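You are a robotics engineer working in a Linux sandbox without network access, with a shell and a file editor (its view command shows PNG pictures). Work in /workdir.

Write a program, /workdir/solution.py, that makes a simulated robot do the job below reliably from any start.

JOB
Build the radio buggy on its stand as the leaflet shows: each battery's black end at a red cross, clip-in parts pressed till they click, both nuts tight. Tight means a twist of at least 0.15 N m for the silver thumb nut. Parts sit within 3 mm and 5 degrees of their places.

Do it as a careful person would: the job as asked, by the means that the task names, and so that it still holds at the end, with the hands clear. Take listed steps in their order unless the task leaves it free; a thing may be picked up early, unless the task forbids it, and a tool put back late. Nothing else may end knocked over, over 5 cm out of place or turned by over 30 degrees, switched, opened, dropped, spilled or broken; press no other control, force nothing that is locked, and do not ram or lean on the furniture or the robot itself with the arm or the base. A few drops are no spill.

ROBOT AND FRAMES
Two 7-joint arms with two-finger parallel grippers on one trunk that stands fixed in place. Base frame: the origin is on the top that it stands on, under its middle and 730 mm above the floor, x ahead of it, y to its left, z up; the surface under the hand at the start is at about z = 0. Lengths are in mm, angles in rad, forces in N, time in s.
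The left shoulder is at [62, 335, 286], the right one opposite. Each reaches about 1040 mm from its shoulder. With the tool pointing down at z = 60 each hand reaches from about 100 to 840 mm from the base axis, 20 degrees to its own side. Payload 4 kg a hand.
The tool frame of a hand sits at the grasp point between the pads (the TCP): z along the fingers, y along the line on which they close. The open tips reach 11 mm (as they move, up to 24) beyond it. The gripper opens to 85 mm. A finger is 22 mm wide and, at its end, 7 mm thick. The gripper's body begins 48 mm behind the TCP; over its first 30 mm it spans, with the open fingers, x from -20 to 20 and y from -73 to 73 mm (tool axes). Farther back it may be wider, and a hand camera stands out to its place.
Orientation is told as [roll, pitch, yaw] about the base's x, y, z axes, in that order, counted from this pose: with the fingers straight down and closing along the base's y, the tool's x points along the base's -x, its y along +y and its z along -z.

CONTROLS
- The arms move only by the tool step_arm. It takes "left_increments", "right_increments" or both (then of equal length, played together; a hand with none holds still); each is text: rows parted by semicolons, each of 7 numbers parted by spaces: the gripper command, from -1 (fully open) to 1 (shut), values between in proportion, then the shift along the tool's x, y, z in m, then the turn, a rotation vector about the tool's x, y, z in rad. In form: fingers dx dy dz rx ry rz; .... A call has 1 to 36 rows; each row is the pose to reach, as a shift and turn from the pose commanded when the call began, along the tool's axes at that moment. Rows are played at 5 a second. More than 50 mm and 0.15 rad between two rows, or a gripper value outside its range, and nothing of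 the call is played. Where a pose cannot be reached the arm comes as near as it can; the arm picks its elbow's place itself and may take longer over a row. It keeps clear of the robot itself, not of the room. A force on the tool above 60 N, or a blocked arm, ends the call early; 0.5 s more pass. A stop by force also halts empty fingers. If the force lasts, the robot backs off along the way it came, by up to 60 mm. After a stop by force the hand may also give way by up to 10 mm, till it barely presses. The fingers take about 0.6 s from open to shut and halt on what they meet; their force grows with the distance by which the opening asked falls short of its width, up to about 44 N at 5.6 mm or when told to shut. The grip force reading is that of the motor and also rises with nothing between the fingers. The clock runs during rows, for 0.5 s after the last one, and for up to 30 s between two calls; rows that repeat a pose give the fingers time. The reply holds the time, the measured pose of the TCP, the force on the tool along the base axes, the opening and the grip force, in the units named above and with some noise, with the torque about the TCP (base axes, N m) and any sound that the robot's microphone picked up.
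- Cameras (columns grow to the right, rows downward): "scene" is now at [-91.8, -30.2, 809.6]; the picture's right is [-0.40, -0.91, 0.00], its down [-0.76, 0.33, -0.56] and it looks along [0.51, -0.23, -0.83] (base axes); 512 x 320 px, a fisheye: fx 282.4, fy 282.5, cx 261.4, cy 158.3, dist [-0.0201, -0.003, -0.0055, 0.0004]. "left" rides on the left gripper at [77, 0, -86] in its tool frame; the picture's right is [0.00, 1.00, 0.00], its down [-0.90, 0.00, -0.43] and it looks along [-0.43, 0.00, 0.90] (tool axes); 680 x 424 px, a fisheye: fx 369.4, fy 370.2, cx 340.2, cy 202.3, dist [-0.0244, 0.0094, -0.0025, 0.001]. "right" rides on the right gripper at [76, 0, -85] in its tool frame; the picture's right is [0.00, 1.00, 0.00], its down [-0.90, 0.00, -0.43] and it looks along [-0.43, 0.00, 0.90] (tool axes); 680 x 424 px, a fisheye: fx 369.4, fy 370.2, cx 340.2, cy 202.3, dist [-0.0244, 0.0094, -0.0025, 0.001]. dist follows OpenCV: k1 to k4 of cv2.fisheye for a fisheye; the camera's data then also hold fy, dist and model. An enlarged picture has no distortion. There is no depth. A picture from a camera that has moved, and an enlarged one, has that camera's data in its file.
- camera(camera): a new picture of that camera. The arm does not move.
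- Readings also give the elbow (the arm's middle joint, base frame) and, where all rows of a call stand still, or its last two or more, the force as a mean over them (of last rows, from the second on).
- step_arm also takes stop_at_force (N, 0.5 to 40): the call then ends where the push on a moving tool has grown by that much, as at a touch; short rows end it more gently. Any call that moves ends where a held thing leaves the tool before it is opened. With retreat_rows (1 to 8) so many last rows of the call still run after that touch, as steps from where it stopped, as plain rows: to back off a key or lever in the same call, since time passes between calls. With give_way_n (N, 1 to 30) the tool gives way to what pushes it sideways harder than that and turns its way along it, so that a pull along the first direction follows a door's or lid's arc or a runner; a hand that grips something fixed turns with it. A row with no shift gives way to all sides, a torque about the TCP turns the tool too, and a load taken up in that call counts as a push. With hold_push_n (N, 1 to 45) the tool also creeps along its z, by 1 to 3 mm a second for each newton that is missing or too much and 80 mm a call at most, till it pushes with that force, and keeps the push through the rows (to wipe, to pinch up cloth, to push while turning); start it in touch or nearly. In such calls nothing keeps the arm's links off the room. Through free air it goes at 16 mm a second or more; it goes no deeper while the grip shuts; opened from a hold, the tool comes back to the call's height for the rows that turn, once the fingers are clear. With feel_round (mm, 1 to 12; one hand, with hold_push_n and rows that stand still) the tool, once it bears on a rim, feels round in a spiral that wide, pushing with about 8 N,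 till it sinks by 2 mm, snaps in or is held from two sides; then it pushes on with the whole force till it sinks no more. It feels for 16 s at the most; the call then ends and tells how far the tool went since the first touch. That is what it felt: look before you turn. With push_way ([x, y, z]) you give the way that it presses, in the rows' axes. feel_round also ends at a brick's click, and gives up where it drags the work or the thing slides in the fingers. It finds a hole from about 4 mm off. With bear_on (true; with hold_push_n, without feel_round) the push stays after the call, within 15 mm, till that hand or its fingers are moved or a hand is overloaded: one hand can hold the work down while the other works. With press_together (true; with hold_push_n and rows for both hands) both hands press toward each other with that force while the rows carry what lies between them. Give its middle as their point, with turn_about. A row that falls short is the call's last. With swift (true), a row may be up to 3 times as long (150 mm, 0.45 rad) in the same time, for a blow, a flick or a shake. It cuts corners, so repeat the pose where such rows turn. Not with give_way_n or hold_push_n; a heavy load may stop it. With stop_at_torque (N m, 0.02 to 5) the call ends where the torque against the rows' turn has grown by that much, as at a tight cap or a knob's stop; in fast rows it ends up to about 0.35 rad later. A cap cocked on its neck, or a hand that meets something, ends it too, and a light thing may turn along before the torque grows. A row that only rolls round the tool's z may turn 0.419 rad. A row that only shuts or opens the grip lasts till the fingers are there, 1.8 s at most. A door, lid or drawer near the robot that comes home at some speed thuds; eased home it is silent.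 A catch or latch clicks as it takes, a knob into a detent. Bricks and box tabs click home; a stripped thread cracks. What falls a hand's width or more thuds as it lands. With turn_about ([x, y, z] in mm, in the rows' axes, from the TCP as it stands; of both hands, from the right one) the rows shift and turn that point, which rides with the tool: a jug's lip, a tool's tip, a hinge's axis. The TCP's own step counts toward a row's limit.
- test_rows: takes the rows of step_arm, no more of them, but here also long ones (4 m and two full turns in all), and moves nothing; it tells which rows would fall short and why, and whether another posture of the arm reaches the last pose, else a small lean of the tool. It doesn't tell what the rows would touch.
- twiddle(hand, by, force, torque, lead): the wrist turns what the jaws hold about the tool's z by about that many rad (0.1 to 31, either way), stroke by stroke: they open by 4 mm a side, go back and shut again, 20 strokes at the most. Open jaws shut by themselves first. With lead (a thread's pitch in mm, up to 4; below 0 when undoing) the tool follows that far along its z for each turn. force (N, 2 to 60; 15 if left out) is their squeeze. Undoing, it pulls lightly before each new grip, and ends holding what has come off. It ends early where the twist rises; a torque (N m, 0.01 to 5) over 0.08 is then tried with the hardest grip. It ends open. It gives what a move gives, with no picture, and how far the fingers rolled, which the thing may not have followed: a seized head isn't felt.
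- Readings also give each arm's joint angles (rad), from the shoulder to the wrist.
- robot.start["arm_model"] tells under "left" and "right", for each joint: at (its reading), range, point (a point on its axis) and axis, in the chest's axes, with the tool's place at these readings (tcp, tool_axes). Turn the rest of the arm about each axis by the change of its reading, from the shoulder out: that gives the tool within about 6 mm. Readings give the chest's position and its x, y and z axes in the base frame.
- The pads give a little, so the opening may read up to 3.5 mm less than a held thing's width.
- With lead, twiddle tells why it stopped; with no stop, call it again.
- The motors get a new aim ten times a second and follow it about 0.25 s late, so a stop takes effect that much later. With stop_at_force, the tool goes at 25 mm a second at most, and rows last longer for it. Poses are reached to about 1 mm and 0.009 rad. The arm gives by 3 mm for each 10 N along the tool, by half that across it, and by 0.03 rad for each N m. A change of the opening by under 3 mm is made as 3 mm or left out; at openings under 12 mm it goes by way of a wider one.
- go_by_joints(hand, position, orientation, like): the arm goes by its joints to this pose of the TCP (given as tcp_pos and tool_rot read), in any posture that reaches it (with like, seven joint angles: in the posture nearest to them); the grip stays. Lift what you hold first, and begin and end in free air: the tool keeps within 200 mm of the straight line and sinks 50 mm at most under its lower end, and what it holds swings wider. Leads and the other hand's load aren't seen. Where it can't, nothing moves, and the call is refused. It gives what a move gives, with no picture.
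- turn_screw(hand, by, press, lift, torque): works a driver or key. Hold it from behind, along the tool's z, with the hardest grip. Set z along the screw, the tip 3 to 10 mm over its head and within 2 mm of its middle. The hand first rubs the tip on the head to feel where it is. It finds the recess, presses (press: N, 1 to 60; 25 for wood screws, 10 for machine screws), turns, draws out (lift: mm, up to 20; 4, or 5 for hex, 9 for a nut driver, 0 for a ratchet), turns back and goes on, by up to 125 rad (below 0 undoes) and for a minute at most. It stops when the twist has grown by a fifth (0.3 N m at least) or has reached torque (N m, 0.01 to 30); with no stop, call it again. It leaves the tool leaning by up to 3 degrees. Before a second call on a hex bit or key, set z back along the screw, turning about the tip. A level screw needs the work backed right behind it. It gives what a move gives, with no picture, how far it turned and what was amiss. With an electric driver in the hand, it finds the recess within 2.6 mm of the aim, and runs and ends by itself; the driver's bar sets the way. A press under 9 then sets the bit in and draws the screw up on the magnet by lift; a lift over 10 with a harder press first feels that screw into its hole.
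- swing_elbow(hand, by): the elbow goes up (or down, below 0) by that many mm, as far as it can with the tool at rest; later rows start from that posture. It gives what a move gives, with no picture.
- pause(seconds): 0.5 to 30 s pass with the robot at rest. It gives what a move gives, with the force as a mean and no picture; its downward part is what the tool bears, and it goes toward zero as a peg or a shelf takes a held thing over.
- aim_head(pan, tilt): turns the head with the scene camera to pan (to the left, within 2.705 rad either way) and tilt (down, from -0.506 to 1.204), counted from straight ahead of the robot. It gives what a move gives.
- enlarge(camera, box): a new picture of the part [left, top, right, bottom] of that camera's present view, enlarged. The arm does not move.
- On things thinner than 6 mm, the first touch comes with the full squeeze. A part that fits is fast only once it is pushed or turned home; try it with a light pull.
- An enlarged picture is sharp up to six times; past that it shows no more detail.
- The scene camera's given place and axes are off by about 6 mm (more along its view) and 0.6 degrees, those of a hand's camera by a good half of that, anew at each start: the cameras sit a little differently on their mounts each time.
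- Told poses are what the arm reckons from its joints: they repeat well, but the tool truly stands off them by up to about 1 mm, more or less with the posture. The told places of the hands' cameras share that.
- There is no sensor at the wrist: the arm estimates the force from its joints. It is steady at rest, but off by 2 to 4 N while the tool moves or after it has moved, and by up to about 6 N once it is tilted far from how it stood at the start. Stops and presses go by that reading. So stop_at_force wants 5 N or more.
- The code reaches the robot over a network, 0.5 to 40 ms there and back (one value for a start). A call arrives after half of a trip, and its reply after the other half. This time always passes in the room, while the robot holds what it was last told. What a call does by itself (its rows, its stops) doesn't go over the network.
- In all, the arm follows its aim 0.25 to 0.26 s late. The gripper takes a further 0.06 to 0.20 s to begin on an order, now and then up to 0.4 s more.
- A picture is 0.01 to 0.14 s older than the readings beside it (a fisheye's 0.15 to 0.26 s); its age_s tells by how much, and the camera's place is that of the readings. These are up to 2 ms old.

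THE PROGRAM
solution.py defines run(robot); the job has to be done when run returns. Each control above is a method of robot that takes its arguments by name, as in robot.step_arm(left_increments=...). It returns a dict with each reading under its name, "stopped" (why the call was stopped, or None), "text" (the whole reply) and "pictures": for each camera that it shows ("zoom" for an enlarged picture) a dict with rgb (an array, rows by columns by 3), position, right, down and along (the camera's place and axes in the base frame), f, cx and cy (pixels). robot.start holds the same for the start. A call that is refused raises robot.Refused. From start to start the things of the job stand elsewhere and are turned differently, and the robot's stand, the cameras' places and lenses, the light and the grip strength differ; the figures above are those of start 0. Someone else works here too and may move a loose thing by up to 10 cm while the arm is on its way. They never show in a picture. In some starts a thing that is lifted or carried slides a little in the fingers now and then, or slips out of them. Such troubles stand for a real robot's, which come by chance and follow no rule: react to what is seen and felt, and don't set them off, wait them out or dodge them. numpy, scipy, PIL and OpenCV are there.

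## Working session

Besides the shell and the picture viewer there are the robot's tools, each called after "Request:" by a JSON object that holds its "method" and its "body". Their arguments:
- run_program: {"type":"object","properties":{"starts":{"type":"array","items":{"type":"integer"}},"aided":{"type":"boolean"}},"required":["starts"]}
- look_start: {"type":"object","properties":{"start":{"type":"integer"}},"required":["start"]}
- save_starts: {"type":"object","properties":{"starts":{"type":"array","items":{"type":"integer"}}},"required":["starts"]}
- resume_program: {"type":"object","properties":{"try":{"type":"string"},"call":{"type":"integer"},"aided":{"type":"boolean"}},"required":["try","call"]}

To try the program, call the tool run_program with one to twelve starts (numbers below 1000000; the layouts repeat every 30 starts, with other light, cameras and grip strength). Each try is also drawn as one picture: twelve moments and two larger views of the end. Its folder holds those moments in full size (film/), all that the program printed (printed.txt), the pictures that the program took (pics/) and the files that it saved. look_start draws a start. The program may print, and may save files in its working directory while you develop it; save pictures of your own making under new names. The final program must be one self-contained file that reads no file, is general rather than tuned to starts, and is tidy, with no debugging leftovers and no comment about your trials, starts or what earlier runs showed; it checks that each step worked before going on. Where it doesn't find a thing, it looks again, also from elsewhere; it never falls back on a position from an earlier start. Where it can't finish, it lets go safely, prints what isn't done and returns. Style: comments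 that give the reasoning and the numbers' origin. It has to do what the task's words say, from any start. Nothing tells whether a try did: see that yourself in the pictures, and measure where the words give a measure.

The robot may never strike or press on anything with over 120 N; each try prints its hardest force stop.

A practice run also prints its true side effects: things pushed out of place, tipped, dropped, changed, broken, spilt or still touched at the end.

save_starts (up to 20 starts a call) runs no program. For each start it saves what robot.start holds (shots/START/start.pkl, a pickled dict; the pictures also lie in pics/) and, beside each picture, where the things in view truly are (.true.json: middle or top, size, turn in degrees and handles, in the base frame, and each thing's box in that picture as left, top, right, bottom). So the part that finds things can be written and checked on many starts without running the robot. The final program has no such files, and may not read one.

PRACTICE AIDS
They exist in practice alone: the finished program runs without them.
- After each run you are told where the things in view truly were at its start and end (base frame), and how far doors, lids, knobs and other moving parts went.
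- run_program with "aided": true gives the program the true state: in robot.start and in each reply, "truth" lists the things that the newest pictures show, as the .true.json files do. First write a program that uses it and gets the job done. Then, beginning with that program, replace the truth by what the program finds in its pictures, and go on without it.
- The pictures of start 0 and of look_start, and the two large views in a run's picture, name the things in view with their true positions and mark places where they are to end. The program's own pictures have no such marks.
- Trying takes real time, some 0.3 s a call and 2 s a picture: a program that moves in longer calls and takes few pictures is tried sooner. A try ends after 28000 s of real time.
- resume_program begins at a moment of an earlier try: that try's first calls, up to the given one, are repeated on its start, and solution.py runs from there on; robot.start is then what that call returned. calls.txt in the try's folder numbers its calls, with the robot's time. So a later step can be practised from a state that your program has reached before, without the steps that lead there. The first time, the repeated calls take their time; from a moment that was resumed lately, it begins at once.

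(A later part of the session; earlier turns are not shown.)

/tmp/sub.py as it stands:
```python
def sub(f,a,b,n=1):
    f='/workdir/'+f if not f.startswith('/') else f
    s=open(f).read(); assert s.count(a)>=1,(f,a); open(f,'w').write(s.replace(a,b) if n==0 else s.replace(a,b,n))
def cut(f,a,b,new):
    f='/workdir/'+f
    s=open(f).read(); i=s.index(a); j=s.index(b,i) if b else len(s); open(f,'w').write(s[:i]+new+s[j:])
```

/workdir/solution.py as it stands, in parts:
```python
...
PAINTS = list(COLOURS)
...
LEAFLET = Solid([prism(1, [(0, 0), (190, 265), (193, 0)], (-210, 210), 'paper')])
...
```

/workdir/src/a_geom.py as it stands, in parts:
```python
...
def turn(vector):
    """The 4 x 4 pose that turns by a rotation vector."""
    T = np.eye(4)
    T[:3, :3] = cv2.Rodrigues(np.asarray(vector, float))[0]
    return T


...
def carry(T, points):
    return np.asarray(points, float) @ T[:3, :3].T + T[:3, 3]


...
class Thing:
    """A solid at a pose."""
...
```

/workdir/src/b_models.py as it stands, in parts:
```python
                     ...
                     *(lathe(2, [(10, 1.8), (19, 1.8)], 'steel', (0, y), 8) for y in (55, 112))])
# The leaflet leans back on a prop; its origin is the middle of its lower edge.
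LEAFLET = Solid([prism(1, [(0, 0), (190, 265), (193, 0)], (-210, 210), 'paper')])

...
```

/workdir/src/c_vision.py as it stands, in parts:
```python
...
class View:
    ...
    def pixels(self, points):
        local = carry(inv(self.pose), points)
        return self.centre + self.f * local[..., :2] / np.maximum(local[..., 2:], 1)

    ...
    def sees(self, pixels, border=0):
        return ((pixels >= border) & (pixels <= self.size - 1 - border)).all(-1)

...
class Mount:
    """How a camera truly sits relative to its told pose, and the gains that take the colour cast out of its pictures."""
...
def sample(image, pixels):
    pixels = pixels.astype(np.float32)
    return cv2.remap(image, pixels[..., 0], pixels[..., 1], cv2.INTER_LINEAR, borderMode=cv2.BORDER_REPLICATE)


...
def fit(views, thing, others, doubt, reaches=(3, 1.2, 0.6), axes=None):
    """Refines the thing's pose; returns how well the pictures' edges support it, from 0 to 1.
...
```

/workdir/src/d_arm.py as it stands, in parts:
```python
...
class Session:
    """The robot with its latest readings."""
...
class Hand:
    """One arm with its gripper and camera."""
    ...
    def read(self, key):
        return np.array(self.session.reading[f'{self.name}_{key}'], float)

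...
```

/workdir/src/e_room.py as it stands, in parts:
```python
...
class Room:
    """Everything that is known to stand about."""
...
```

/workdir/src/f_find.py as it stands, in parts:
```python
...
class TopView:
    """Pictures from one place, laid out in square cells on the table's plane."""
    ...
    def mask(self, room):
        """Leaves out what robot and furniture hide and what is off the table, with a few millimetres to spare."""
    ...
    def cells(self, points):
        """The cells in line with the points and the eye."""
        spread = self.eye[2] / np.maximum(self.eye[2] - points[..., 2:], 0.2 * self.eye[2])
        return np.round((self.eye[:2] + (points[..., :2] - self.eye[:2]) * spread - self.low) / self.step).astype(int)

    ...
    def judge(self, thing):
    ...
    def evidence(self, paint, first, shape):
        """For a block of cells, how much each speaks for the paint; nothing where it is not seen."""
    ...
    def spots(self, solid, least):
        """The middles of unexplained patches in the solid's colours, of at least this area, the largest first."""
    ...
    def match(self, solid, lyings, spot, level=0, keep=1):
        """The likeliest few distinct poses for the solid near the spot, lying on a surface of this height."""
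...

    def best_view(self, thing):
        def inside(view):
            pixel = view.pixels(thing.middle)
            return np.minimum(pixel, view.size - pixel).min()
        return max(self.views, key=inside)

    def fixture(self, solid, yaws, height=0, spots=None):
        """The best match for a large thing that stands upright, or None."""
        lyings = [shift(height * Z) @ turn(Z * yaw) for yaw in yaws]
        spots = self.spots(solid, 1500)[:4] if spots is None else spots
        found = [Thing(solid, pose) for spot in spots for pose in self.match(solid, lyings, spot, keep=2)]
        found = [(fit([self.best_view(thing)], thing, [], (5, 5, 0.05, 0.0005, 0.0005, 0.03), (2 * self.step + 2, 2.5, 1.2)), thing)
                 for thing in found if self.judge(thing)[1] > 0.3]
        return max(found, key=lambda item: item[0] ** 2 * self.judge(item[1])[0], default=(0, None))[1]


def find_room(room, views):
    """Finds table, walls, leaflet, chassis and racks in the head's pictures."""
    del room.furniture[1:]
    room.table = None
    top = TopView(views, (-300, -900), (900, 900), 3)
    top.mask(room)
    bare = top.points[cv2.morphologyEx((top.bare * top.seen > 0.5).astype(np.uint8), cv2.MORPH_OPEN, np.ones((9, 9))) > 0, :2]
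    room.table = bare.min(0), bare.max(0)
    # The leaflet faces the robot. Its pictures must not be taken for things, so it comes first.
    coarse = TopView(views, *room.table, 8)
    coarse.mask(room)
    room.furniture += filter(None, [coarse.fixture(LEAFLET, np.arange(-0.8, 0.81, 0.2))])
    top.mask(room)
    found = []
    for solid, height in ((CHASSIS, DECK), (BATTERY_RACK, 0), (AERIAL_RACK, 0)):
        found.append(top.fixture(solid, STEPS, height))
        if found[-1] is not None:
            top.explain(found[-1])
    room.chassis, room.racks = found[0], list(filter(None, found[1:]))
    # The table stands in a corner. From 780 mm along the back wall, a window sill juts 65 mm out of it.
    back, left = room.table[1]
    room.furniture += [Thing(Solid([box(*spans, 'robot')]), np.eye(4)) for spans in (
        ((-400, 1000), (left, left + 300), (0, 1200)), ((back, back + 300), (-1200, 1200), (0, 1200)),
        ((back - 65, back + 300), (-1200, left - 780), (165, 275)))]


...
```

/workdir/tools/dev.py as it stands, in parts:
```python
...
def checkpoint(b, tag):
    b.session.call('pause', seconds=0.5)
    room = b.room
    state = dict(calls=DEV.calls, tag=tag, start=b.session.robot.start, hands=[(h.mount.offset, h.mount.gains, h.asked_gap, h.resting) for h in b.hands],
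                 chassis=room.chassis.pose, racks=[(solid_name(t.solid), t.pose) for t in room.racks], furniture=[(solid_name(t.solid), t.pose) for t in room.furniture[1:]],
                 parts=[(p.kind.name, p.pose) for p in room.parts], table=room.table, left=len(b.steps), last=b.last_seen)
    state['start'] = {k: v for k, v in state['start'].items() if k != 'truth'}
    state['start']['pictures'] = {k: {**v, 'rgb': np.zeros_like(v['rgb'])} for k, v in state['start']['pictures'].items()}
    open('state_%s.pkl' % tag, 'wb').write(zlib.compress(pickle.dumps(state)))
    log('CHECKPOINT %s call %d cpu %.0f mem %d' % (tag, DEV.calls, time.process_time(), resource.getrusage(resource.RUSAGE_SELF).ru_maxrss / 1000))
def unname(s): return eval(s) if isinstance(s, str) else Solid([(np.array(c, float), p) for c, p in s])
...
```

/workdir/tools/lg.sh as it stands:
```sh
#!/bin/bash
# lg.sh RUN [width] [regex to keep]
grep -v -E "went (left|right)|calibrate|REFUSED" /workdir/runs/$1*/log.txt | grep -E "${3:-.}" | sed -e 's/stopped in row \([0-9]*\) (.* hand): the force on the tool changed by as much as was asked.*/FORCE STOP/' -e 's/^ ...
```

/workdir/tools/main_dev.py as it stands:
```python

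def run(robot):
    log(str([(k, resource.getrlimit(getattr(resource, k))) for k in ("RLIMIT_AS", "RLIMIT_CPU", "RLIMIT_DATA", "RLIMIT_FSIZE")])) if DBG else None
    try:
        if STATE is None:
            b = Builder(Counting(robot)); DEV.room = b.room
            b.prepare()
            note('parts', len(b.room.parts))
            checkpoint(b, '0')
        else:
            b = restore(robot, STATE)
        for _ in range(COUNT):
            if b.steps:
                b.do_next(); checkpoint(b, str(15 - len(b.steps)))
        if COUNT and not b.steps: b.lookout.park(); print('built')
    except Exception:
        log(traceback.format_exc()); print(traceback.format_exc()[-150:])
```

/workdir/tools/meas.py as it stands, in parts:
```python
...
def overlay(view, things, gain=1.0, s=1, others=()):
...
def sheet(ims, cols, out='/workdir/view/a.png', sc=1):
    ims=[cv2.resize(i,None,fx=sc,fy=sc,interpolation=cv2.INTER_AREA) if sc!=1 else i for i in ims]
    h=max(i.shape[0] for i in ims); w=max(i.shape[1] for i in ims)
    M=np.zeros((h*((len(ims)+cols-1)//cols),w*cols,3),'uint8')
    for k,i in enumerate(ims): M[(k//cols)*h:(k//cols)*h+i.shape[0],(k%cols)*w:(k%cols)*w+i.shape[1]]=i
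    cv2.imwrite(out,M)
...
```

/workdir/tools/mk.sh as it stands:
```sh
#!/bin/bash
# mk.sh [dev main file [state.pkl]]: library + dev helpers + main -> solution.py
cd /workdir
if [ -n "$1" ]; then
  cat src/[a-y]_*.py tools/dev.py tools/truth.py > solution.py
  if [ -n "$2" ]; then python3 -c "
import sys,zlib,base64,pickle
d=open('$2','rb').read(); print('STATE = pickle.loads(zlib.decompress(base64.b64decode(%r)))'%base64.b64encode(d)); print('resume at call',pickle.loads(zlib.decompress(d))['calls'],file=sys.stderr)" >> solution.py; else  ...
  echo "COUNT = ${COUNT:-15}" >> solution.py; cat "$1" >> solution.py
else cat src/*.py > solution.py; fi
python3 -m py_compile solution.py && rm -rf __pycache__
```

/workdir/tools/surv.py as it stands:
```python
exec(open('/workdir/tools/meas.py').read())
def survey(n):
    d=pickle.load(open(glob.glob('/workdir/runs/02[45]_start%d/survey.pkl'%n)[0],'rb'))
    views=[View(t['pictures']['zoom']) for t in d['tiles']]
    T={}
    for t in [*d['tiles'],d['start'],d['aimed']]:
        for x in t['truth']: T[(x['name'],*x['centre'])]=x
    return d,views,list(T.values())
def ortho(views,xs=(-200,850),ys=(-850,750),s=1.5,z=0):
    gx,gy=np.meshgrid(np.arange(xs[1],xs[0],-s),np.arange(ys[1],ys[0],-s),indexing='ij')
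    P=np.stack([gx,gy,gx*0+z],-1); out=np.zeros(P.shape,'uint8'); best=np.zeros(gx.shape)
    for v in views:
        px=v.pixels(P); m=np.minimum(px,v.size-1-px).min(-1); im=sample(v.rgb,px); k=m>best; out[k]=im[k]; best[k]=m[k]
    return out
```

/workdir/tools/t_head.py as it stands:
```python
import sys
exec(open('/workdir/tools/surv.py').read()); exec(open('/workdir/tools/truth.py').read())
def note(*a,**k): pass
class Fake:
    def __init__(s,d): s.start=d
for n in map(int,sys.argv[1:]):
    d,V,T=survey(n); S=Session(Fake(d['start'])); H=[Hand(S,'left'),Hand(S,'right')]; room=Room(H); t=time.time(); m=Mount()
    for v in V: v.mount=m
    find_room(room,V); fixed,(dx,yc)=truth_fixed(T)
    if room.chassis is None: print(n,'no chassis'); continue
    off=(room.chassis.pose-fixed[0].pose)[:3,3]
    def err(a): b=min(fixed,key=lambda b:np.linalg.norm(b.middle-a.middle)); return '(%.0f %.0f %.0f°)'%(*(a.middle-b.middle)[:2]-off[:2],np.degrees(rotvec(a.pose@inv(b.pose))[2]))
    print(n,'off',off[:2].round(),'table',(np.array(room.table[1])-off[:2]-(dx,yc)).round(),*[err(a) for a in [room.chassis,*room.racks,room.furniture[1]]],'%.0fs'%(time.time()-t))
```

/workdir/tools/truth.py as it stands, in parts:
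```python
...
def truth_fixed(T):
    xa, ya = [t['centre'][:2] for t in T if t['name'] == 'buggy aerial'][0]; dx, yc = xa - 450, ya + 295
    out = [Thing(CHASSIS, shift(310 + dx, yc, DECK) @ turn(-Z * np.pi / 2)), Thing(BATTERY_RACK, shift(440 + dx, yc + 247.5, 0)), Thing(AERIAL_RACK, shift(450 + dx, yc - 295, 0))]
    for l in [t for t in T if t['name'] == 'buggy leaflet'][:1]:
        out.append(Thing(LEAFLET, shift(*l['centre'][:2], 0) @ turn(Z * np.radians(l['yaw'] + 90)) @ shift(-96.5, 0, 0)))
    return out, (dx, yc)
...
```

```bash
cd /workdir; cat > /tmp/e.py <<'E'
exec(open('/tmp/sub.py').read())
cut('src/f_find.py','    def best_view(self','    def fixture(self','')
cut('src/f_find.py','        found = [(fit([self.best_view','def find_room','''        found = [thing for thing in found if self.judge(thing)[1] > 0.3]

        def merit(thing):
            support = fit(self.views, thing, [], (5, 5, 0.05, 0.0005, 0.0005, 0.03), (3 * self.step + 2, self.step + 2, 2.5, 1.2))
            score, _, _, strange = self.judge(thing)
            return score * ((support + 0.3) * (1 - strange)) ** 2

        return max(found, key=merit, default=None)


''')
sub('tools/t_head.py',"*[err(a) for a in [room.chassis,*room.racks,room.furniture[1]]]","*[err(a) for a in [room.chassis,*room.racks,*room.furniture[1:len(fixed)-2]]]")
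E
python3 /tmp/e.py; export OMP_NUM_THREADS=1; (python3 tools/t_head.py 0 1 2 3 4 5 6 7 8 9 > /tmp/o1 2>&1 &  python3 tools/t_head.py 10 11 12 13 14 15 16 17 18 19 > /tmp/o2 2>&1; wait); cat /tmp/o1 /tmp/o2 | cut -d']' -f3-
```

```text
 (-0 -0 -0°) (-3 -4 0°) (-5 8 -0°) (-9 -3 -1°) 4s
 (-0 0 -0°) (-1 -1 180°) (-4 2 -0°) (1 0 -1°) 3s
 (0 -0 -0°) (-1 -0 180°) (-3 3 -1°) (9 -1 0°) 3s
 (-0 -0 0°) (-1 3 180°) (-1 4 0°) (19 10 2°) 3s
 (0 -0 -0°) (1 2 -0°) (-3 3 -1°) 2s
 (-0 -0 -0°) (0 2 -0°) (-1 -0 -0°) (14 1 0°) 3s
 (-0 0 0°) (-1 7 -179°) (3 -2 -0°) (-9 6 1°) 2s
 (0 -0 -1°) (2 0 179°) (-5 -1 -1°) 3s
 (-0 -0 -0°) (1 2 -1°) (-2 2 -0°) (15 7 0°) 3s
 (0 -0 0°) (-1 3 -180°) (1 0 0°) 3s
 (-0 -0 -0°) (-1 1 -180°) (-0 1 -0°) 4s
 (-0 0 -0°) (0 0 180°) (-1 -2 -0°) (14 1 0°) 3s
 (0 -0 0°) (-2 -1 0°) (-1 3 -0°) (3 -2 -0°) 3s
 (-0 -0 -0°) (1 1 -0°) (-2 -1 -1°) (13 -0 0°) 3s
 (-0 0 0°) (-2 3 -180°) (1 -0 0°) (12 3 0°) 3s
 (-0 -0 -1°) (0 -2 -1°) (-5 5 -1°) (-1 -4 -0°) 3s
 (0 -0 -0°) (-2 -1 -0°) (-5 7 -0°) (-11 2 -0°) 3s
 (0 -0 0°) (-3 1 1°) (2 0 1°) (12 2 1°) 2s
 (-0 -0 -0°) (-1 2 -180°) (-0 2 -0°) (12 -2 0°) 3s
 (0 -0 -0°) (0 3 -0°) (-2 2 -0°) (7 -20 30°) 4s
```

```bash
cd /workdir; cat > /tmp/a.py <<'E'
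import sys
exec(open('/workdir/tools/surv.py').read()); exec(open('/workdir/tools/truth.py').read())
ims=[]
for n in (19,3):
    d,V,T=survey(n); fixed,_=truth_fixed(T); L=fixed[3]
    V.sort(key=lambda v:np.linalg.norm(v.pixels(L.middle)-256))
    for v in V[:3]: ims.append(overlay(v,[L,fixed[0]]))
sheet(ims,3)
E
OMP_NUM_THREADS=1 python3 /tmp/a.py
```

```text
(no output)
```

View /workdir/view/a.png

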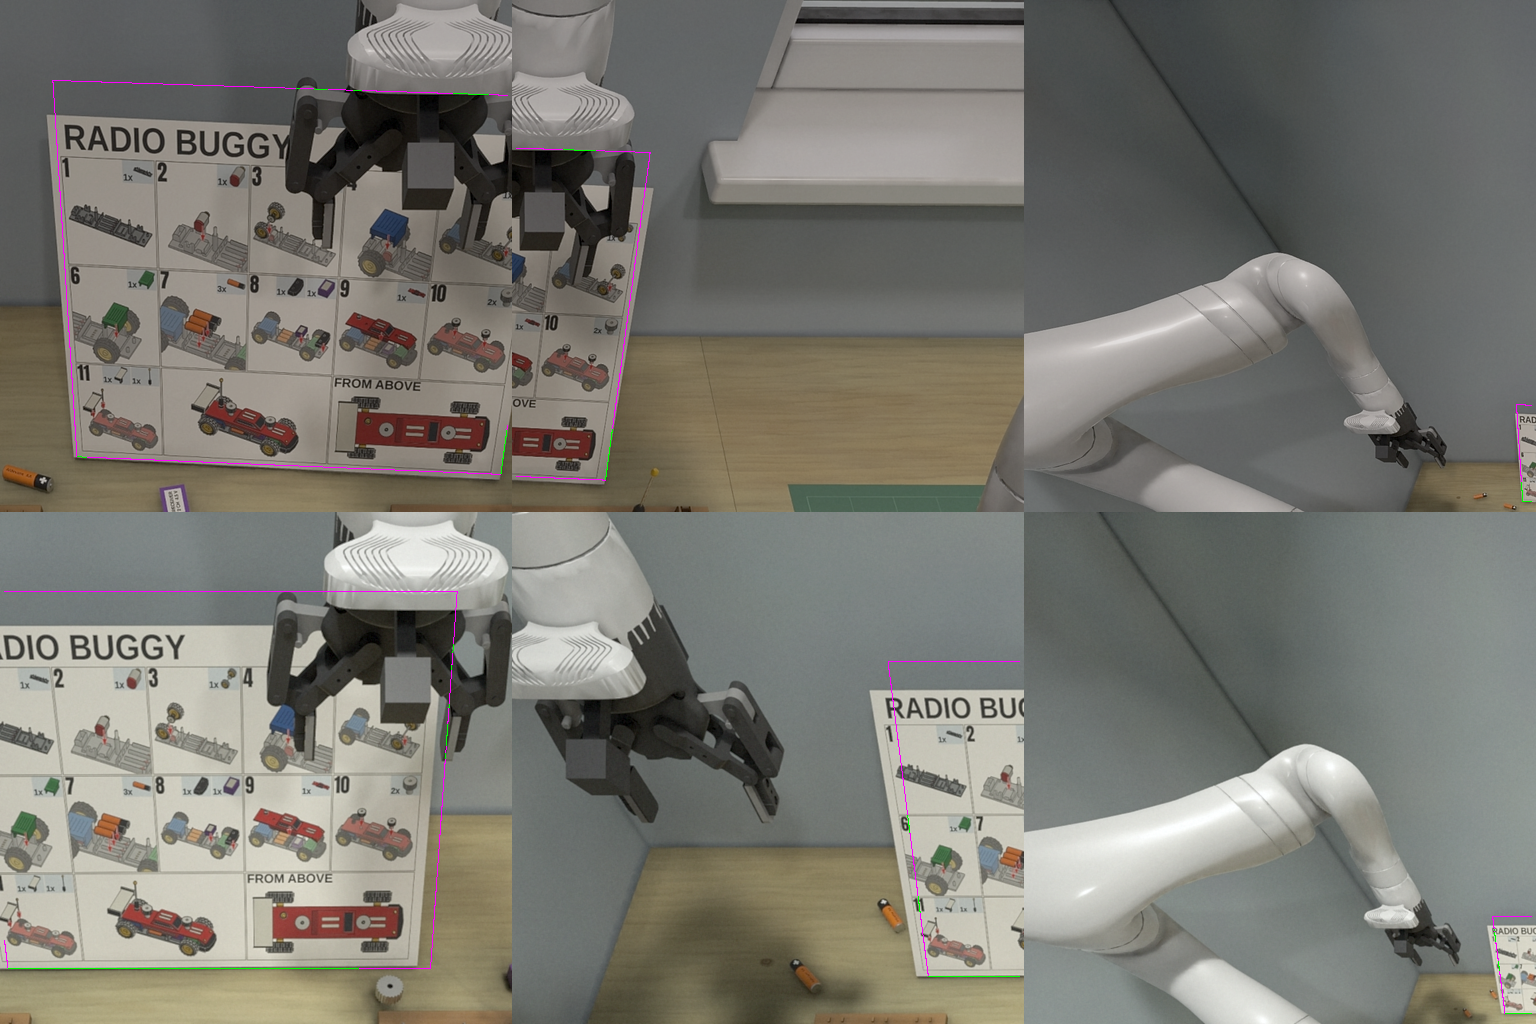

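```bash
cd /workdir; cat > /tmp/e.py <<'E'
exec(open('/tmp/sub.py').read())
sub('src/b_models.py','(190, 265), (193, 0)','(134, 265), (193, 0)')
sub('src/b_models.py','# The leaflet leans back on a prop;','# The leaflet is an A3 card that leans back on a prop;')
E
python3 /tmp/e.py; export OMP_NUM_THREADS=1; (python3 tools/t_head.py 0 1 2 3 4 5 6 7 8 9 > /tmp/o1 2>&1 &  python3 tools/t_head.py 10 11 12 13 14 15 16 17 18 19 > /tmp/o2 2>&1; wait); cat /tmp/o1 /tmp/o2 | cut -d')' -f4- | tr '\n' ' '; python3 /tmp/hv.py 2>&1 | tail -1
```

```text
 (-1 4 -0°) 4s  (3 -3 -2°) 3s  (-1 -2 -0°) 3s  (7 -0 2°) 3s  3s  (-17 25 -35°) 3s  (15 -0 0°) 2s  3s  (7 -3 0°) 3s  3s  4s  (18 -0 0°) 3s  (10 -2 -0°) 3s  (23 -1 -1°) 3s  (23 -5 -0°) 3s  (3 -0 -0°) 3s  (-25 -11 -2°) 3s  (17 -4 1°) 2s  (17 -5 0°) 2s  (6 -3 -0°) 3s AttributeError: 'TopView' object has no attribute 'best_view'
```

```bash
cd /workdir; cat > /tmp/a.py <<'E'
import sys
exec(open('/workdir/tools/surv.py').read()); exec(open('/workdir/tools/truth.py').read())
def note(*a,**k): pass
class Fake:
    def __init__(s,d): s.start=d
ims=[]
for n in (5,13,14,16):
    d,V,T=survey(n); S=Session(Fake(d['start'])); H=[Hand(S,'left'),Hand(S,'right')]; room=Room(H); m=Mount()
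    for v in V: v.mount=m
    find_room(room,V); L=room.furniture[1]; del room.furniture[1:]; room.table=None
    top=TopView(V,(250,-500),(1150,450),3); top.mask(room)
    im=np.zeros(top.points.shape,'uint8')
    for v in V:
        px=v.pixels(top.points); k=v.sees(px); im[k]=sample(v.rgb,px)[k][:,::-1]
    e=top.evidence(PAINTS.index('paper'),np.zeros(2,int),top.seen.shape)
    ev=cv2.cvtColor((128+127*e).clip(0,255).astype('uint8'),cv2.COLOR_GRAY2BGR)
    for c in top.cells(carry(L.pose,L.solid.corners)): cv2.circle(im,(int(c[1]),int(c[0])),2,(0,0,255),-1)
    ims.append(np.vstack([im[::-1,::-1],ev[::-1,::-1]]))
sheet(ims,4,sc=1.1)
E
OMP_NUM_THREADS=1 python3 /tmp/a.py
```

```text
(no output)
```

View /workdir/view/a.png

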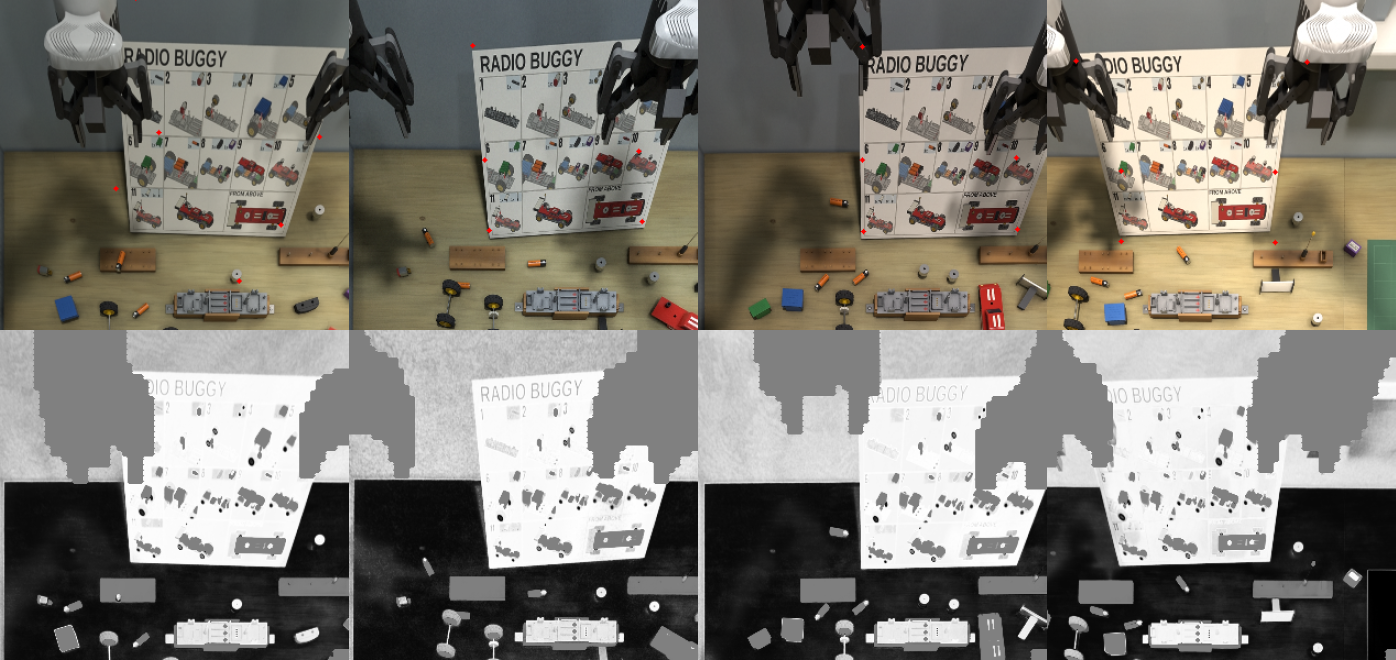

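```bash
cd /workdir; cat > /tmp/e.py <<'E'
exec(open('/tmp/sub.py').read())
cut('src/f_find.py',"    # The leaflet faces the robot.","    top.mask(room)\n    found = []",'''    # The leaflet faces the robot. Its pictures must not be taken for things, so it comes first; and its
    # printed lines would mislead a fit by edges, so it goes by colour alone.
    coarse = TopView(views, *room.table, 6)
    coarse.mask(room)
    lyings = [turn(Z * yaw) for yaw in np.arange(-0.8, 0.81, 0.2)]
    found = [Thing(LEAFLET, pose) for spot in coarse.spots(LEAFLET, 1500)[:4] for pose in coarse.match(LEAFLET, lyings, spot)]
    room.furniture += sorted(found, key=lambda thing: coarse.judge(thing)[0] * coarse.judge(thing)[1] ** 2)[-1:]
''')
sub('src/f_find.py',"(3 * self.step + 2, self.step + 2, 2.5, 1.2))","(2 * self.step + 2, 2.5, 1.2))")
E
python3 /tmp/e.py; export OMP_NUM_THREADS=1; (python3 tools/t_head.py 0 1 2 3 4 5 6 7 8 9 > /tmp/o1 2>&1 &  python3 tools/t_head.py 10 11 12 13 14 15 16 17 18 19 > /tmp/o2 2>&1; wait); cat /tmp/o1 /tmp/o2 | cut -d']' -f3- | tr -d '\n'; tools/mk.sh tools/main_dev.py
```

```text
 (-0 -0 -0°) (-3 -4 0°) (-5 8 -0°) (-1 2 1°) 4s (-0 0 -0°) (-1 -1 180°) (-4 2 -0°) (2 -2 1°) 3s (0 -0 -0°) (-1 -0 180°) (-3 3 -1°) (-1 -1 -2°) 2s (-0 -0 0°) (-1 3 180°) (-1 4 0°) (0 1 -0°) 3s (0 -0 -0°) (1 2 -0°) (-3 3 -1°) 2s (-0 -0 -0°) (0 2 -0°) (-1 -0 -0°) (-1 3 2°) 2s (-0 0 0°) (-1 7 1°) (3 -2 -0°) (2 3 -0°) 2s (0 -0 -1°) (2 0 179°) (-5 -1 -1°) 2s (-0 -0 -0°) (1 2 -1°) (-2 2 -0°) (0 0 0°) 2s (0 -0 0°) (-1 3 -180°) (1 0 0°) 2s (-0 -0 -0°) (-1 1 -180°) (-0 1 -0°) 4s (-0 0 -0°) (0 0 180°) (-1 -2 -0°) (2 -2 -0°) 3s (0 -0 0°) (-2 -1 -180°) (-1 4 -0°) (1 4 -1°) 3s (-0 -0 -0°) (1 1 -0°) (-2 -1 -1°) (2 -1 2°) 3s (-0 0 0°) (-2 3 -180°) (1 -0 0°) (1 5 -1°) 2s (-0 -0 -1°) (0 -2 179°)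 (-5 5 -1°) (1 1 -1°) 2s (0 -0 -0°) (-2 -1 -0°) (-5 7 -0°) (-11 7 -2°) 2s (0 -0 0°) (-3 1 1°) (2 0 1°) (1 -2 1°) 2s (-0 -0 -0°) (-1 2 -180°) (-0 2 -0°) (2 0 -0°) 2s (0 -0 -0°) (0 3 -0°) (-2 2 -0°) (2 -1 0°) 2s
```

Request:
{"method": "run_program", "body": {"starts": [1,2], "aided": true}}

```text
start 1: the program ran to its end; ended at 1629 s after 588 calls; force stops 0; side effects: none; picture: runs/032_start1/film.png
truly, at the start (base frame, mm): geared rear axle middle [198.0, 87.0, 24.0], turned -101.0 degrees; plain front axle middle [281.0, 329.0, 24.0], turned -82.0 degrees; buggy body middle [202.0, -174.0, 16.0], turned -75.0 degrees; toy motor middle [236.0, 431.0, 8.0], turned 20.0 degrees; gearbox cover middle [504.0, 425.0, 14.0], turned -129.0 degrees; axle clamp middle [366.0, 420.0, 11.0], turned -1.0 degrees; orange battery middle [420.0, 295.0, 19.0], turned 56.0 degrees; orange battery middle [539.0, 218.0, 7.0], turned 101.0 degrees; orange battery middle [451.0, 178.0, 17.0], turned 30.0 degrees; radio receiver middle [237.0, -345.0, 9.0], turned -63.0 degrees; buggy bumper middle [310.0, -374.0, 7.0], turned -10.0 degrees; silver thumb nut middle [454.0, -123.0, 14.0], turned 90.0 degrees; silver thumb nut middle [300.0, -291.0, 14.0], turned 162.0 degrees; buggy aerial middle [450.0, -295.0, 58.0], turned -90.0 degrees; buggy wing middle [525.0, -399.0, 12.0], turned -47.0 degrees; buggy leaflet middle [614.0, -45.0, 133.0], turned -91.0 degrees
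truly, at the end (base frame, mm): geared rear axle middle [311.0, 82.0, 45.0], turned -90.0 degrees; plain front axle middle [309.0, -82.0, 45.0], turned 90.0 degrees; buggy body middle [311.0, -10.0, 68.0], turned -90.0 degrees; toy motor middle [309.0, 66.0, 45.0], turned -90.0 degrees; gearbox cover middle [311.0, 76.0, 47.0], turned 90.0 degrees; axle clamp middle [309.0, -82.0, 44.0], turned -91.0 degrees; orange battery middle [310.0, 8.0, 39.0], turned -91.0 degrees; orange battery middle [328.0, 8.0, 39.0], turned -90.0 degrees; orange battery middle [292.0, 8.0, 39.0], turned -90.0 degrees; radio receiver middle [310.0, -38.0, 41.0], turned -91.0 degrees; buggy bumper middle [309.0, -115.0, 39.0], turned -91.0 degrees; silver thumb nut middle [310.0, 44.0, 81.0], turned -53.0 degrees; silver thumb nut middle [310.0, -60.0, 81.0], turned 31.0 degrees; buggy aerial middle [324.0, 75.0, 114.0], turned -142.0 degrees; buggy wing middle [311.0, 110.0, 65.0], turned 90.0 degrees; blanket middle [124.0, -739.0, 17.0], its own corners [[118.0, -773.0, 1.0], [173.0, -644.0, 1.0], [107.0, -792.0, 26.0], [65.0, -864.0, 1.0]], 25% lying open
motor: the fingers missed it
built

start 2: the program ran to its end; ended at 1729 s after 623 calls; force stops 0; side effects: none; picture: runs/032_start2/film.png
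truly, at the start (base frame, mm): geared rear axle middle [235.0, 72.0, 24.0], turned -92.0 degrees; plain front axle middle [279.0, 155.0, 24.0], turned -89.0 degrees; buggy body middle [179.0, -165.0, 16.0], turned -89.0 degrees; toy motor middle [97.0, -107.0, 8.0], turned 20.0 degrees; gearbox cover middle [178.0, 253.0, 14.0], turned 155.0 degrees; axle clamp middle [525.0, 252.0, 11.0], turned -174.0 degrees; orange battery middle [327.0, 257.0, 7.0], turned -62.0 degrees; orange battery middle [338.0, 57.0, 7.0], turned -23.0 degrees; orange battery middle [417.0, 49.0, 18.0], turned -156.0 degrees; radio receiver middle [421.0, -74.0, 9.0], turned -161.0 degrees; buggy bumper middle [251.0, -339.0, 7.0], turned -81.0 degrees; silver thumb nut middle [384.0, -312.0, 14.0], turned -138.0 degrees; silver thumb nut middle [327.0, -349.0, 14.0], turned 160.0 degrees; buggy aerial middle [450.0, -445.0, 58.0], turned -90.0 degrees; buggy wing middle [431.0, -571.0, 12.0], turned 105.0 degrees; buggy leaflet middle [588.0, -45.0, 133.0], turned -91.0 degrees
truly, at the end (base frame, mm): geared rear axle middle [310.0, -68.0, 45.0], turned -90.0 degrees; plain front axle middle [311.0, -231.0, 45.0], turned 90.0 degrees; buggy body middle [310.0, -159.0, 68.0], turned -90.0 degrees; toy motor middle [308.0, -83.0, 45.0], turned -89.0 degrees; gearbox cover middle [310.0, -73.0, 47.0], turned 90.0 degrees; axle clamp middle [310.0, -231.0, 44.0], turned -90.0 degrees; orange battery middle [310.0, -141.0, 39.0], turned -90.0 degrees; orange battery middle [292.0, -141.0, 39.0], turned -90.0 degrees; orange battery middle [328.0, -141.0, 39.0], turned -90.0 degrees; radio receiver middle [310.0, -187.0, 41.0], turned 90.0 degrees; buggy bumper middle [310.0, -264.0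, 39.0], turned -90.0 degrees; silver thumb nut middle [310.0, -105.0, 81.0], turned 84.0 degrees; silver thumb nut middle [310.0, -209.0, 81.0], turned 20.0 degrees; buggy aerial middle [323.0, -73.0, 114.0], turned -135.0 degrees; buggy wing middle [310.0, -39.0, 65.0], turned 90.0 degrees; buggy chassis middle [310.0, -149.0, 54.0], turned -90.0 degrees
built
```

```bash
cd /workdir; tools/lg.sh 032_start1 125 | grep -v -E "search|tried|buggy|FORCE STOP|rack|mount|room|crosses" | sed 's/CHECKPOINT/CP/' | head -150
```

```text
63 parts 15
 CP 0 call 64 cpu 65 mem 386
67 inspect motor motor(234,429,7)0.90
67 plan motor left 0.22 False 0.26 0.26 2
70 approach 0.91 1.16 0.01 1.72
73 grasp False 0.00 20 [0.38 0.18 0.42] [-0.9 1.1 -0.2]
75 TROUBLE motor the fingers missed it
78 inspect motor
82 inspect motor motor(192,359,7)0.93
82 plan motor right 0.79 False 0.26 0.26 1
87 approach 0.98 2.17 0.01 0.24
90 grasp False 34.00 34.00 [0.14 -0.05 0.21] [1.9 0.6 0.2]
92 in hand [0.85 0.97 0.96 0.96] [0.38 -0.49 -0.12] [0.14 0.31 0.33]
96 in hand [0.95 0.96 0.96 0.96] [0. 0. 0.] [-0. 0. -0.]
100 plan motor left 2.81 True 0.79 0.79 1
104 approach 0.97 1.36 0.00 1.28
107 grasp False 34.00 34.00 [0.35 0.12 0.24] [0.4 -0.2 -0.7]
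109 in hand [0.87 0.98 0.99 0.99] [-0.57 0.17 0.16] [0.11 0.1 -0.23]
115 in hand [0.96 0.96 0.97 0.96] [0. 0. 0.] [-0. 0. 0.]
115 line up [-0.08 -0.52 11.57] [-0.07 -0.09 0.02]
117 down False [0.52 -0.22 0.87] [-3. 1. 8.1]
118 <step_arm> heard: snap
118 pushed [0.42 -0.32 -0.23] [-3.5 3.1 26.9]
120 <step_arm> heard: pop
122 placed 0.98 [0.17 0.01 1.17] [0.41 0.05 0.11]
128 <step_arm> heard: snap
128 pressed 27 [0.02 -0.46 -0.87] [-3.6 4.9 26.2]
130 placed 0.94 [-0.1 0.13 -0.08] [-0.07 -0.16 0.25]
 CP 1 call 131 cpu 162 mem 573
134 inspect rear axle rear(198,88,24)0.76
134 plan rear axle left 1.51 True 0.00 0.00 0
137 approach 0.77 1.04 0.00 17.35
140 grasp False 32.70 47.00 [0.14 -0.28 0.14] [0. -0.3 0.2]
142 in hand [0.64 0.79 0.77 0.77] [-0.73 -0.01 -0.06] [-0.01 0.34 0.02]
147 in hand [0.74 0.77 0.77 0.78] [-0.61 0.05 0.59] [-0.09 -1.18 -0.05]
147 line up [1.06 -0.67 17.24] [0.1 -1.16 0.26]
149 in hand [0.79 0.79 0.78 0.79] [0. 0. 0.] [-0. 0. 0.]
149 line up [-0.45 0.26 15.58] [0.12 -0.16 0.27]
151 down False [0.25 -0.44 -0.72] [-0.6 1.6 3.9]
155 placed 0.77 [-0.14 0.32 0.62] [-0.35 -0.06 0.08]
 CP 2 call 156 cpu 175 mem 573
159 inspect gearbox cover cover(503,425,14)0.86
159 plan gearbox cover left 0.59 True 0.01 0.00 0
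162 approach 0.92 0.49 0.00 12.94
165 grasp False 45.90 46 [0. -0.28 0.25] [0.8 -1.1 0.5]
167 in hand [0.95 0.95 0.95 0.93] [0. 0. 0.] [-0. 0. 0.]
171 in hand [0.92 0.84 0.7 0.86] [0. 0. 0.] [0. 0. -0.]
171 line up [-0.39 -1.08 32.7] [0.07 -0.03 0.59]
173 down True [0.01 -0.28 1.6] [0.1 0.6 2.1]
174 <step_arm> heard: snap
174 pushed [0.51 -0.28 -0.6] [-4.8 3.6 25.8]
178 placed 0.87 [-0.04 0.03 0.49] [-0.88 -0.07 0.28]
 CP 3 call 179 cpu 182 mem 573
182 inspect front axle front(279,329,24)0.79
182 plan front axle left 1.58 True 0.00 0.00 0
185 approach 0.78 0.65 0.00 17.21
188 grasp False 32.30 47.00 [-0.15 0.24 -0.06] [-1.2 0.1 2.]
190 in hand [0.7 0.81 0.8 0.81] [-0.42 -0.09 -0.38] [-0.03 0.22 0.29]
195 in hand [0.77 0.76 0.78 0.78] [0. 0. 0.] [-0. -0. 0.]
195 line up [0.18 -1.36 17.17] [0.02 -0. 0.51]
197 down False [0.18 -0.46 0.47] [-0.2 1.3 4.4]
201 placed 0.76 [0.16 0.78 0.52] [-0.32 -0.12 0.46]
 CP 4 call 202 cpu 196 mem 573
206 inspect axle clamp axle(365,420,12)0.88
206 plan axle clamp left 0.59 True 0.02 0.00 0
209 approach 0.89 1.44 0.00 10.14
212 grasp False 28.10 28 [-0.25 0.02 -0.05] [-0.9 -0.3 1.3]
214 in hand [0.79 0.91 0.75 0.36] [-0.56 0.19 0.16] [-0.06 0.42 -0.08]
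219 in hand [0.92 0.9 0.73 0.53] [0. 0. 0.] [0. 0. -0.]
219 line up [0.06 -1.17 14.15] [-0.03 -0.26 -0.13]
221 down False [0.56 -0.27 1.95] [-1.4 2.3 7.6]
222 <step_arm> heard: snap
222 pushed [0.46 -0.47 0.45] [-3.7 6.1 26.6]
226 placed 0.89 [0.02 0.1 -0.13] [-0.17 0.06 -0.25]
 CP 5 call 227 cpu 203 mem 573
230 inspect battery battery(450,178,16)0.88
232 settle 0.88 0.83 [450.46 178.5 17.03] [-0.02 0.03 -0.47]
232 plan battery left 0.08 True 0.00 0.00 1
235 approach 0.90 0.46 0.01 3.72
238 grasp False 13.90 14 [0.34 -0.09 -0.27] [0.2 0.4 -0.1]
240 in hand [0.78 0.88 0.88 0.75] [-0.65 0.09 0.13] [-0.01 0.03 0.18]
244 in hand [0.84 0.85 0.85 0.85] [0. 0. 0.] [-0. -0. -0.]
244 line up [0.75 -1. 19.66] [0.11 -0.11 0.37]
246 down False [-0.05 0.1 3.96] [-0.7 0.7 5.3]
250 placed 0.93 [-0.02 0.03 3.82] [0.02 -0.01 0.17]
254 <step_arm> heard: snap
254 pressed 27 [0.08 -0.66 -1.48] [-3. 5.2 26.8]
256 placed 0.93 [0.12 -0.33 -0.25] [-0.03 -0.11 0.63]
 CP 6 call 257 cpu 215 mem 573
260 inspect battery battery(537,218,6)0.85
260 plan battery right 0.70 True 0.26 0.00 1
266 approach 0.85 1.38 0.00 -0.07
269 grasp False 13.50 14 [0.32 0.38 0.13] [1. 0.7 -1.4]
271 in hand [0.61 0.76 0.76 0.77] [0.38 -0.51 0.27] [0.01 0.02 0.16]
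275 in hand [0.81 0.87 0.87 0.87] [0.56 -0.19 -0.53] [0.03 -0.01 0.52]
275 line up [0.54 0.68 19.75] [-0.04 0.13 -0.47]
277 down False [0.34 0.18 4.25] [-0.2 -0.6 4.6]
281 placed 0.91 [0.33 0.65 3.91] [0.02 0.95 -0.05]
285 <step_arm> heard: snap
285 pressed 27 [0.98 1.25 -1.43] [-2.6 -4.8 27.]
287 placed 0.94 [0.19 0.09 -0.1] [0. 0.43 -1.41]
 CP 7 call 288 cpu 227 mem 573
292 inspect battery battery(419,294,16)0.93
294 settle 0.93 0.86 [419.62 294.64 20.67] [-1.38 6.3 -0.24]
294 plan battery left 0.10 True 0.12 0.00 1
297 approach 0.88 1.03 0.00 5.31
300 grasp False 13.50 14 [0.15 0.06 0.03] [0.4 0.9 -0.3]
302 in hand [0.89 0.91 0.92 0.92] [0. 0. 0.] [0. -0. 0.]
306 in hand [0.77 0.8 0.8 0.77] [0. 0. 0.] [-0. 0. 0.]
306 line up [0.41 -1.48 19.89] [-0.11 0.02 0.21]
308 down False [-0.29 -0.08 7.69] [-0.8 0.1 -0.4]
312 placed 0.93 [-0.45 -0.4 4.76] [-0.02 0.97 0.51]
316 pressed 27 [0.83 -0.45 -1.31] [-2.5 7.3 27.2]
318 placed 0.92 [0.06 -0.45 -0.23] [-0.04 -0.33 0.29]
 CP 8 call 319 cpu 238 mem 573
323 inspect bumper bumper(308,-372,6)1.00 receiver(235,-343,8)0.94 nut(298,-290,14)0.84
323 plan bumper right 0.42 True 0.26 0.26 1
326 approach 0.96 1.30 0.01 0.04
329 grasp False 62.00 62 [0.04 0.3 -0.06] [0.5 1.5 1.2]
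331 in hand [0.75 0.91 0.85 0.85] [-0.17 -0.43 -0.25] [0.25 -0.34 0.01]
334 in hand [0.72 0.77 0.83 0.83] [-0.21 -0.02 0.24] [-0.19 2.25 -0.06]
334 line up [-0.68 -0.29 17.38] [-2.22 0.17 0.11]
336 in hand [0.81 0.81 0.81 0.81] [0. 0. 0.] [-0. 0. -0.]
336 line up [0.27 -0.17 16.62] [0.02 0.1 -0.27]
338 down True [-0.03 0.43 1.42] [0. 1.3 2.5]
339 <step_arm> heard: snap
339 pushed [0.27 0.83 -3.48] [0.1 -0.7 26.5]
343 placed 0.88 [-0.04 -0.23 0.46] [-0.12 1.17 -0.07]
 CP 9 call 344 cpu 250 mem 573
347 inspect receiver receiver(238,-345,8)0.94 nut(301,-291,14)0.75
347 plan receiver left 0.05 True 0.00 0.00 1
352 approach 1.00 1.21 0.01 5.54
355 grasp False 36.00 36 [0.23 -0.3 -0.21] [-0.3 0.4 1.6]
357 in hand [0.93 0.99 0.99 0.99] [-0.08 0.1 0.17] [0.09 -0.44 -0.1]
362 in hand [0.96 0.96 0.95 0.95] [0. 0. 0.] [0. -0. 0.]
362 line up [-0.37 -0.89 13.41] [0.01 0.04 -0.12]
364 down True [0.03 -0.09 1.91] [0.9 -0.1 1.3]
365 <step_arm> heard: snap
365 pushed [0.03 -0.29 0.11] [-3.3 6.2 25.8]
369 placed 0.99 [0.31 0.06 1.15] [-0.06 0.33 -0.14]
 CP 10 call 370 cpu 259 mem 573
374 inspect body body(200,-174,16)0.79 nut(298,-290,14)0.95
374 plan body left 0.04 True 0.01 0.00 1
379 approach 0.96 2.48 0.01 1.37
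382 grasp False 56.10 56 [-0.06 0.15 -0.28] [0.2 0.2 0.3]
384 in hand [0.94 0.94 0.94 0.94] [0. 0. 0.] [0. 0. 0.]
388 in hand [0.92 0.95 0.95 0.95] [0. 0. 0.] [-0. -0. -0.]
388 line up [-0.99 -0.86 23.49] [0.1 0.1 0.24]
390 down False [0.11 -0.36 -0.61] [-1.7 0. 2.7]
394 placed 0.93 [0.45 0.1 0.38] [-0.24 -0.24 0.28]
```

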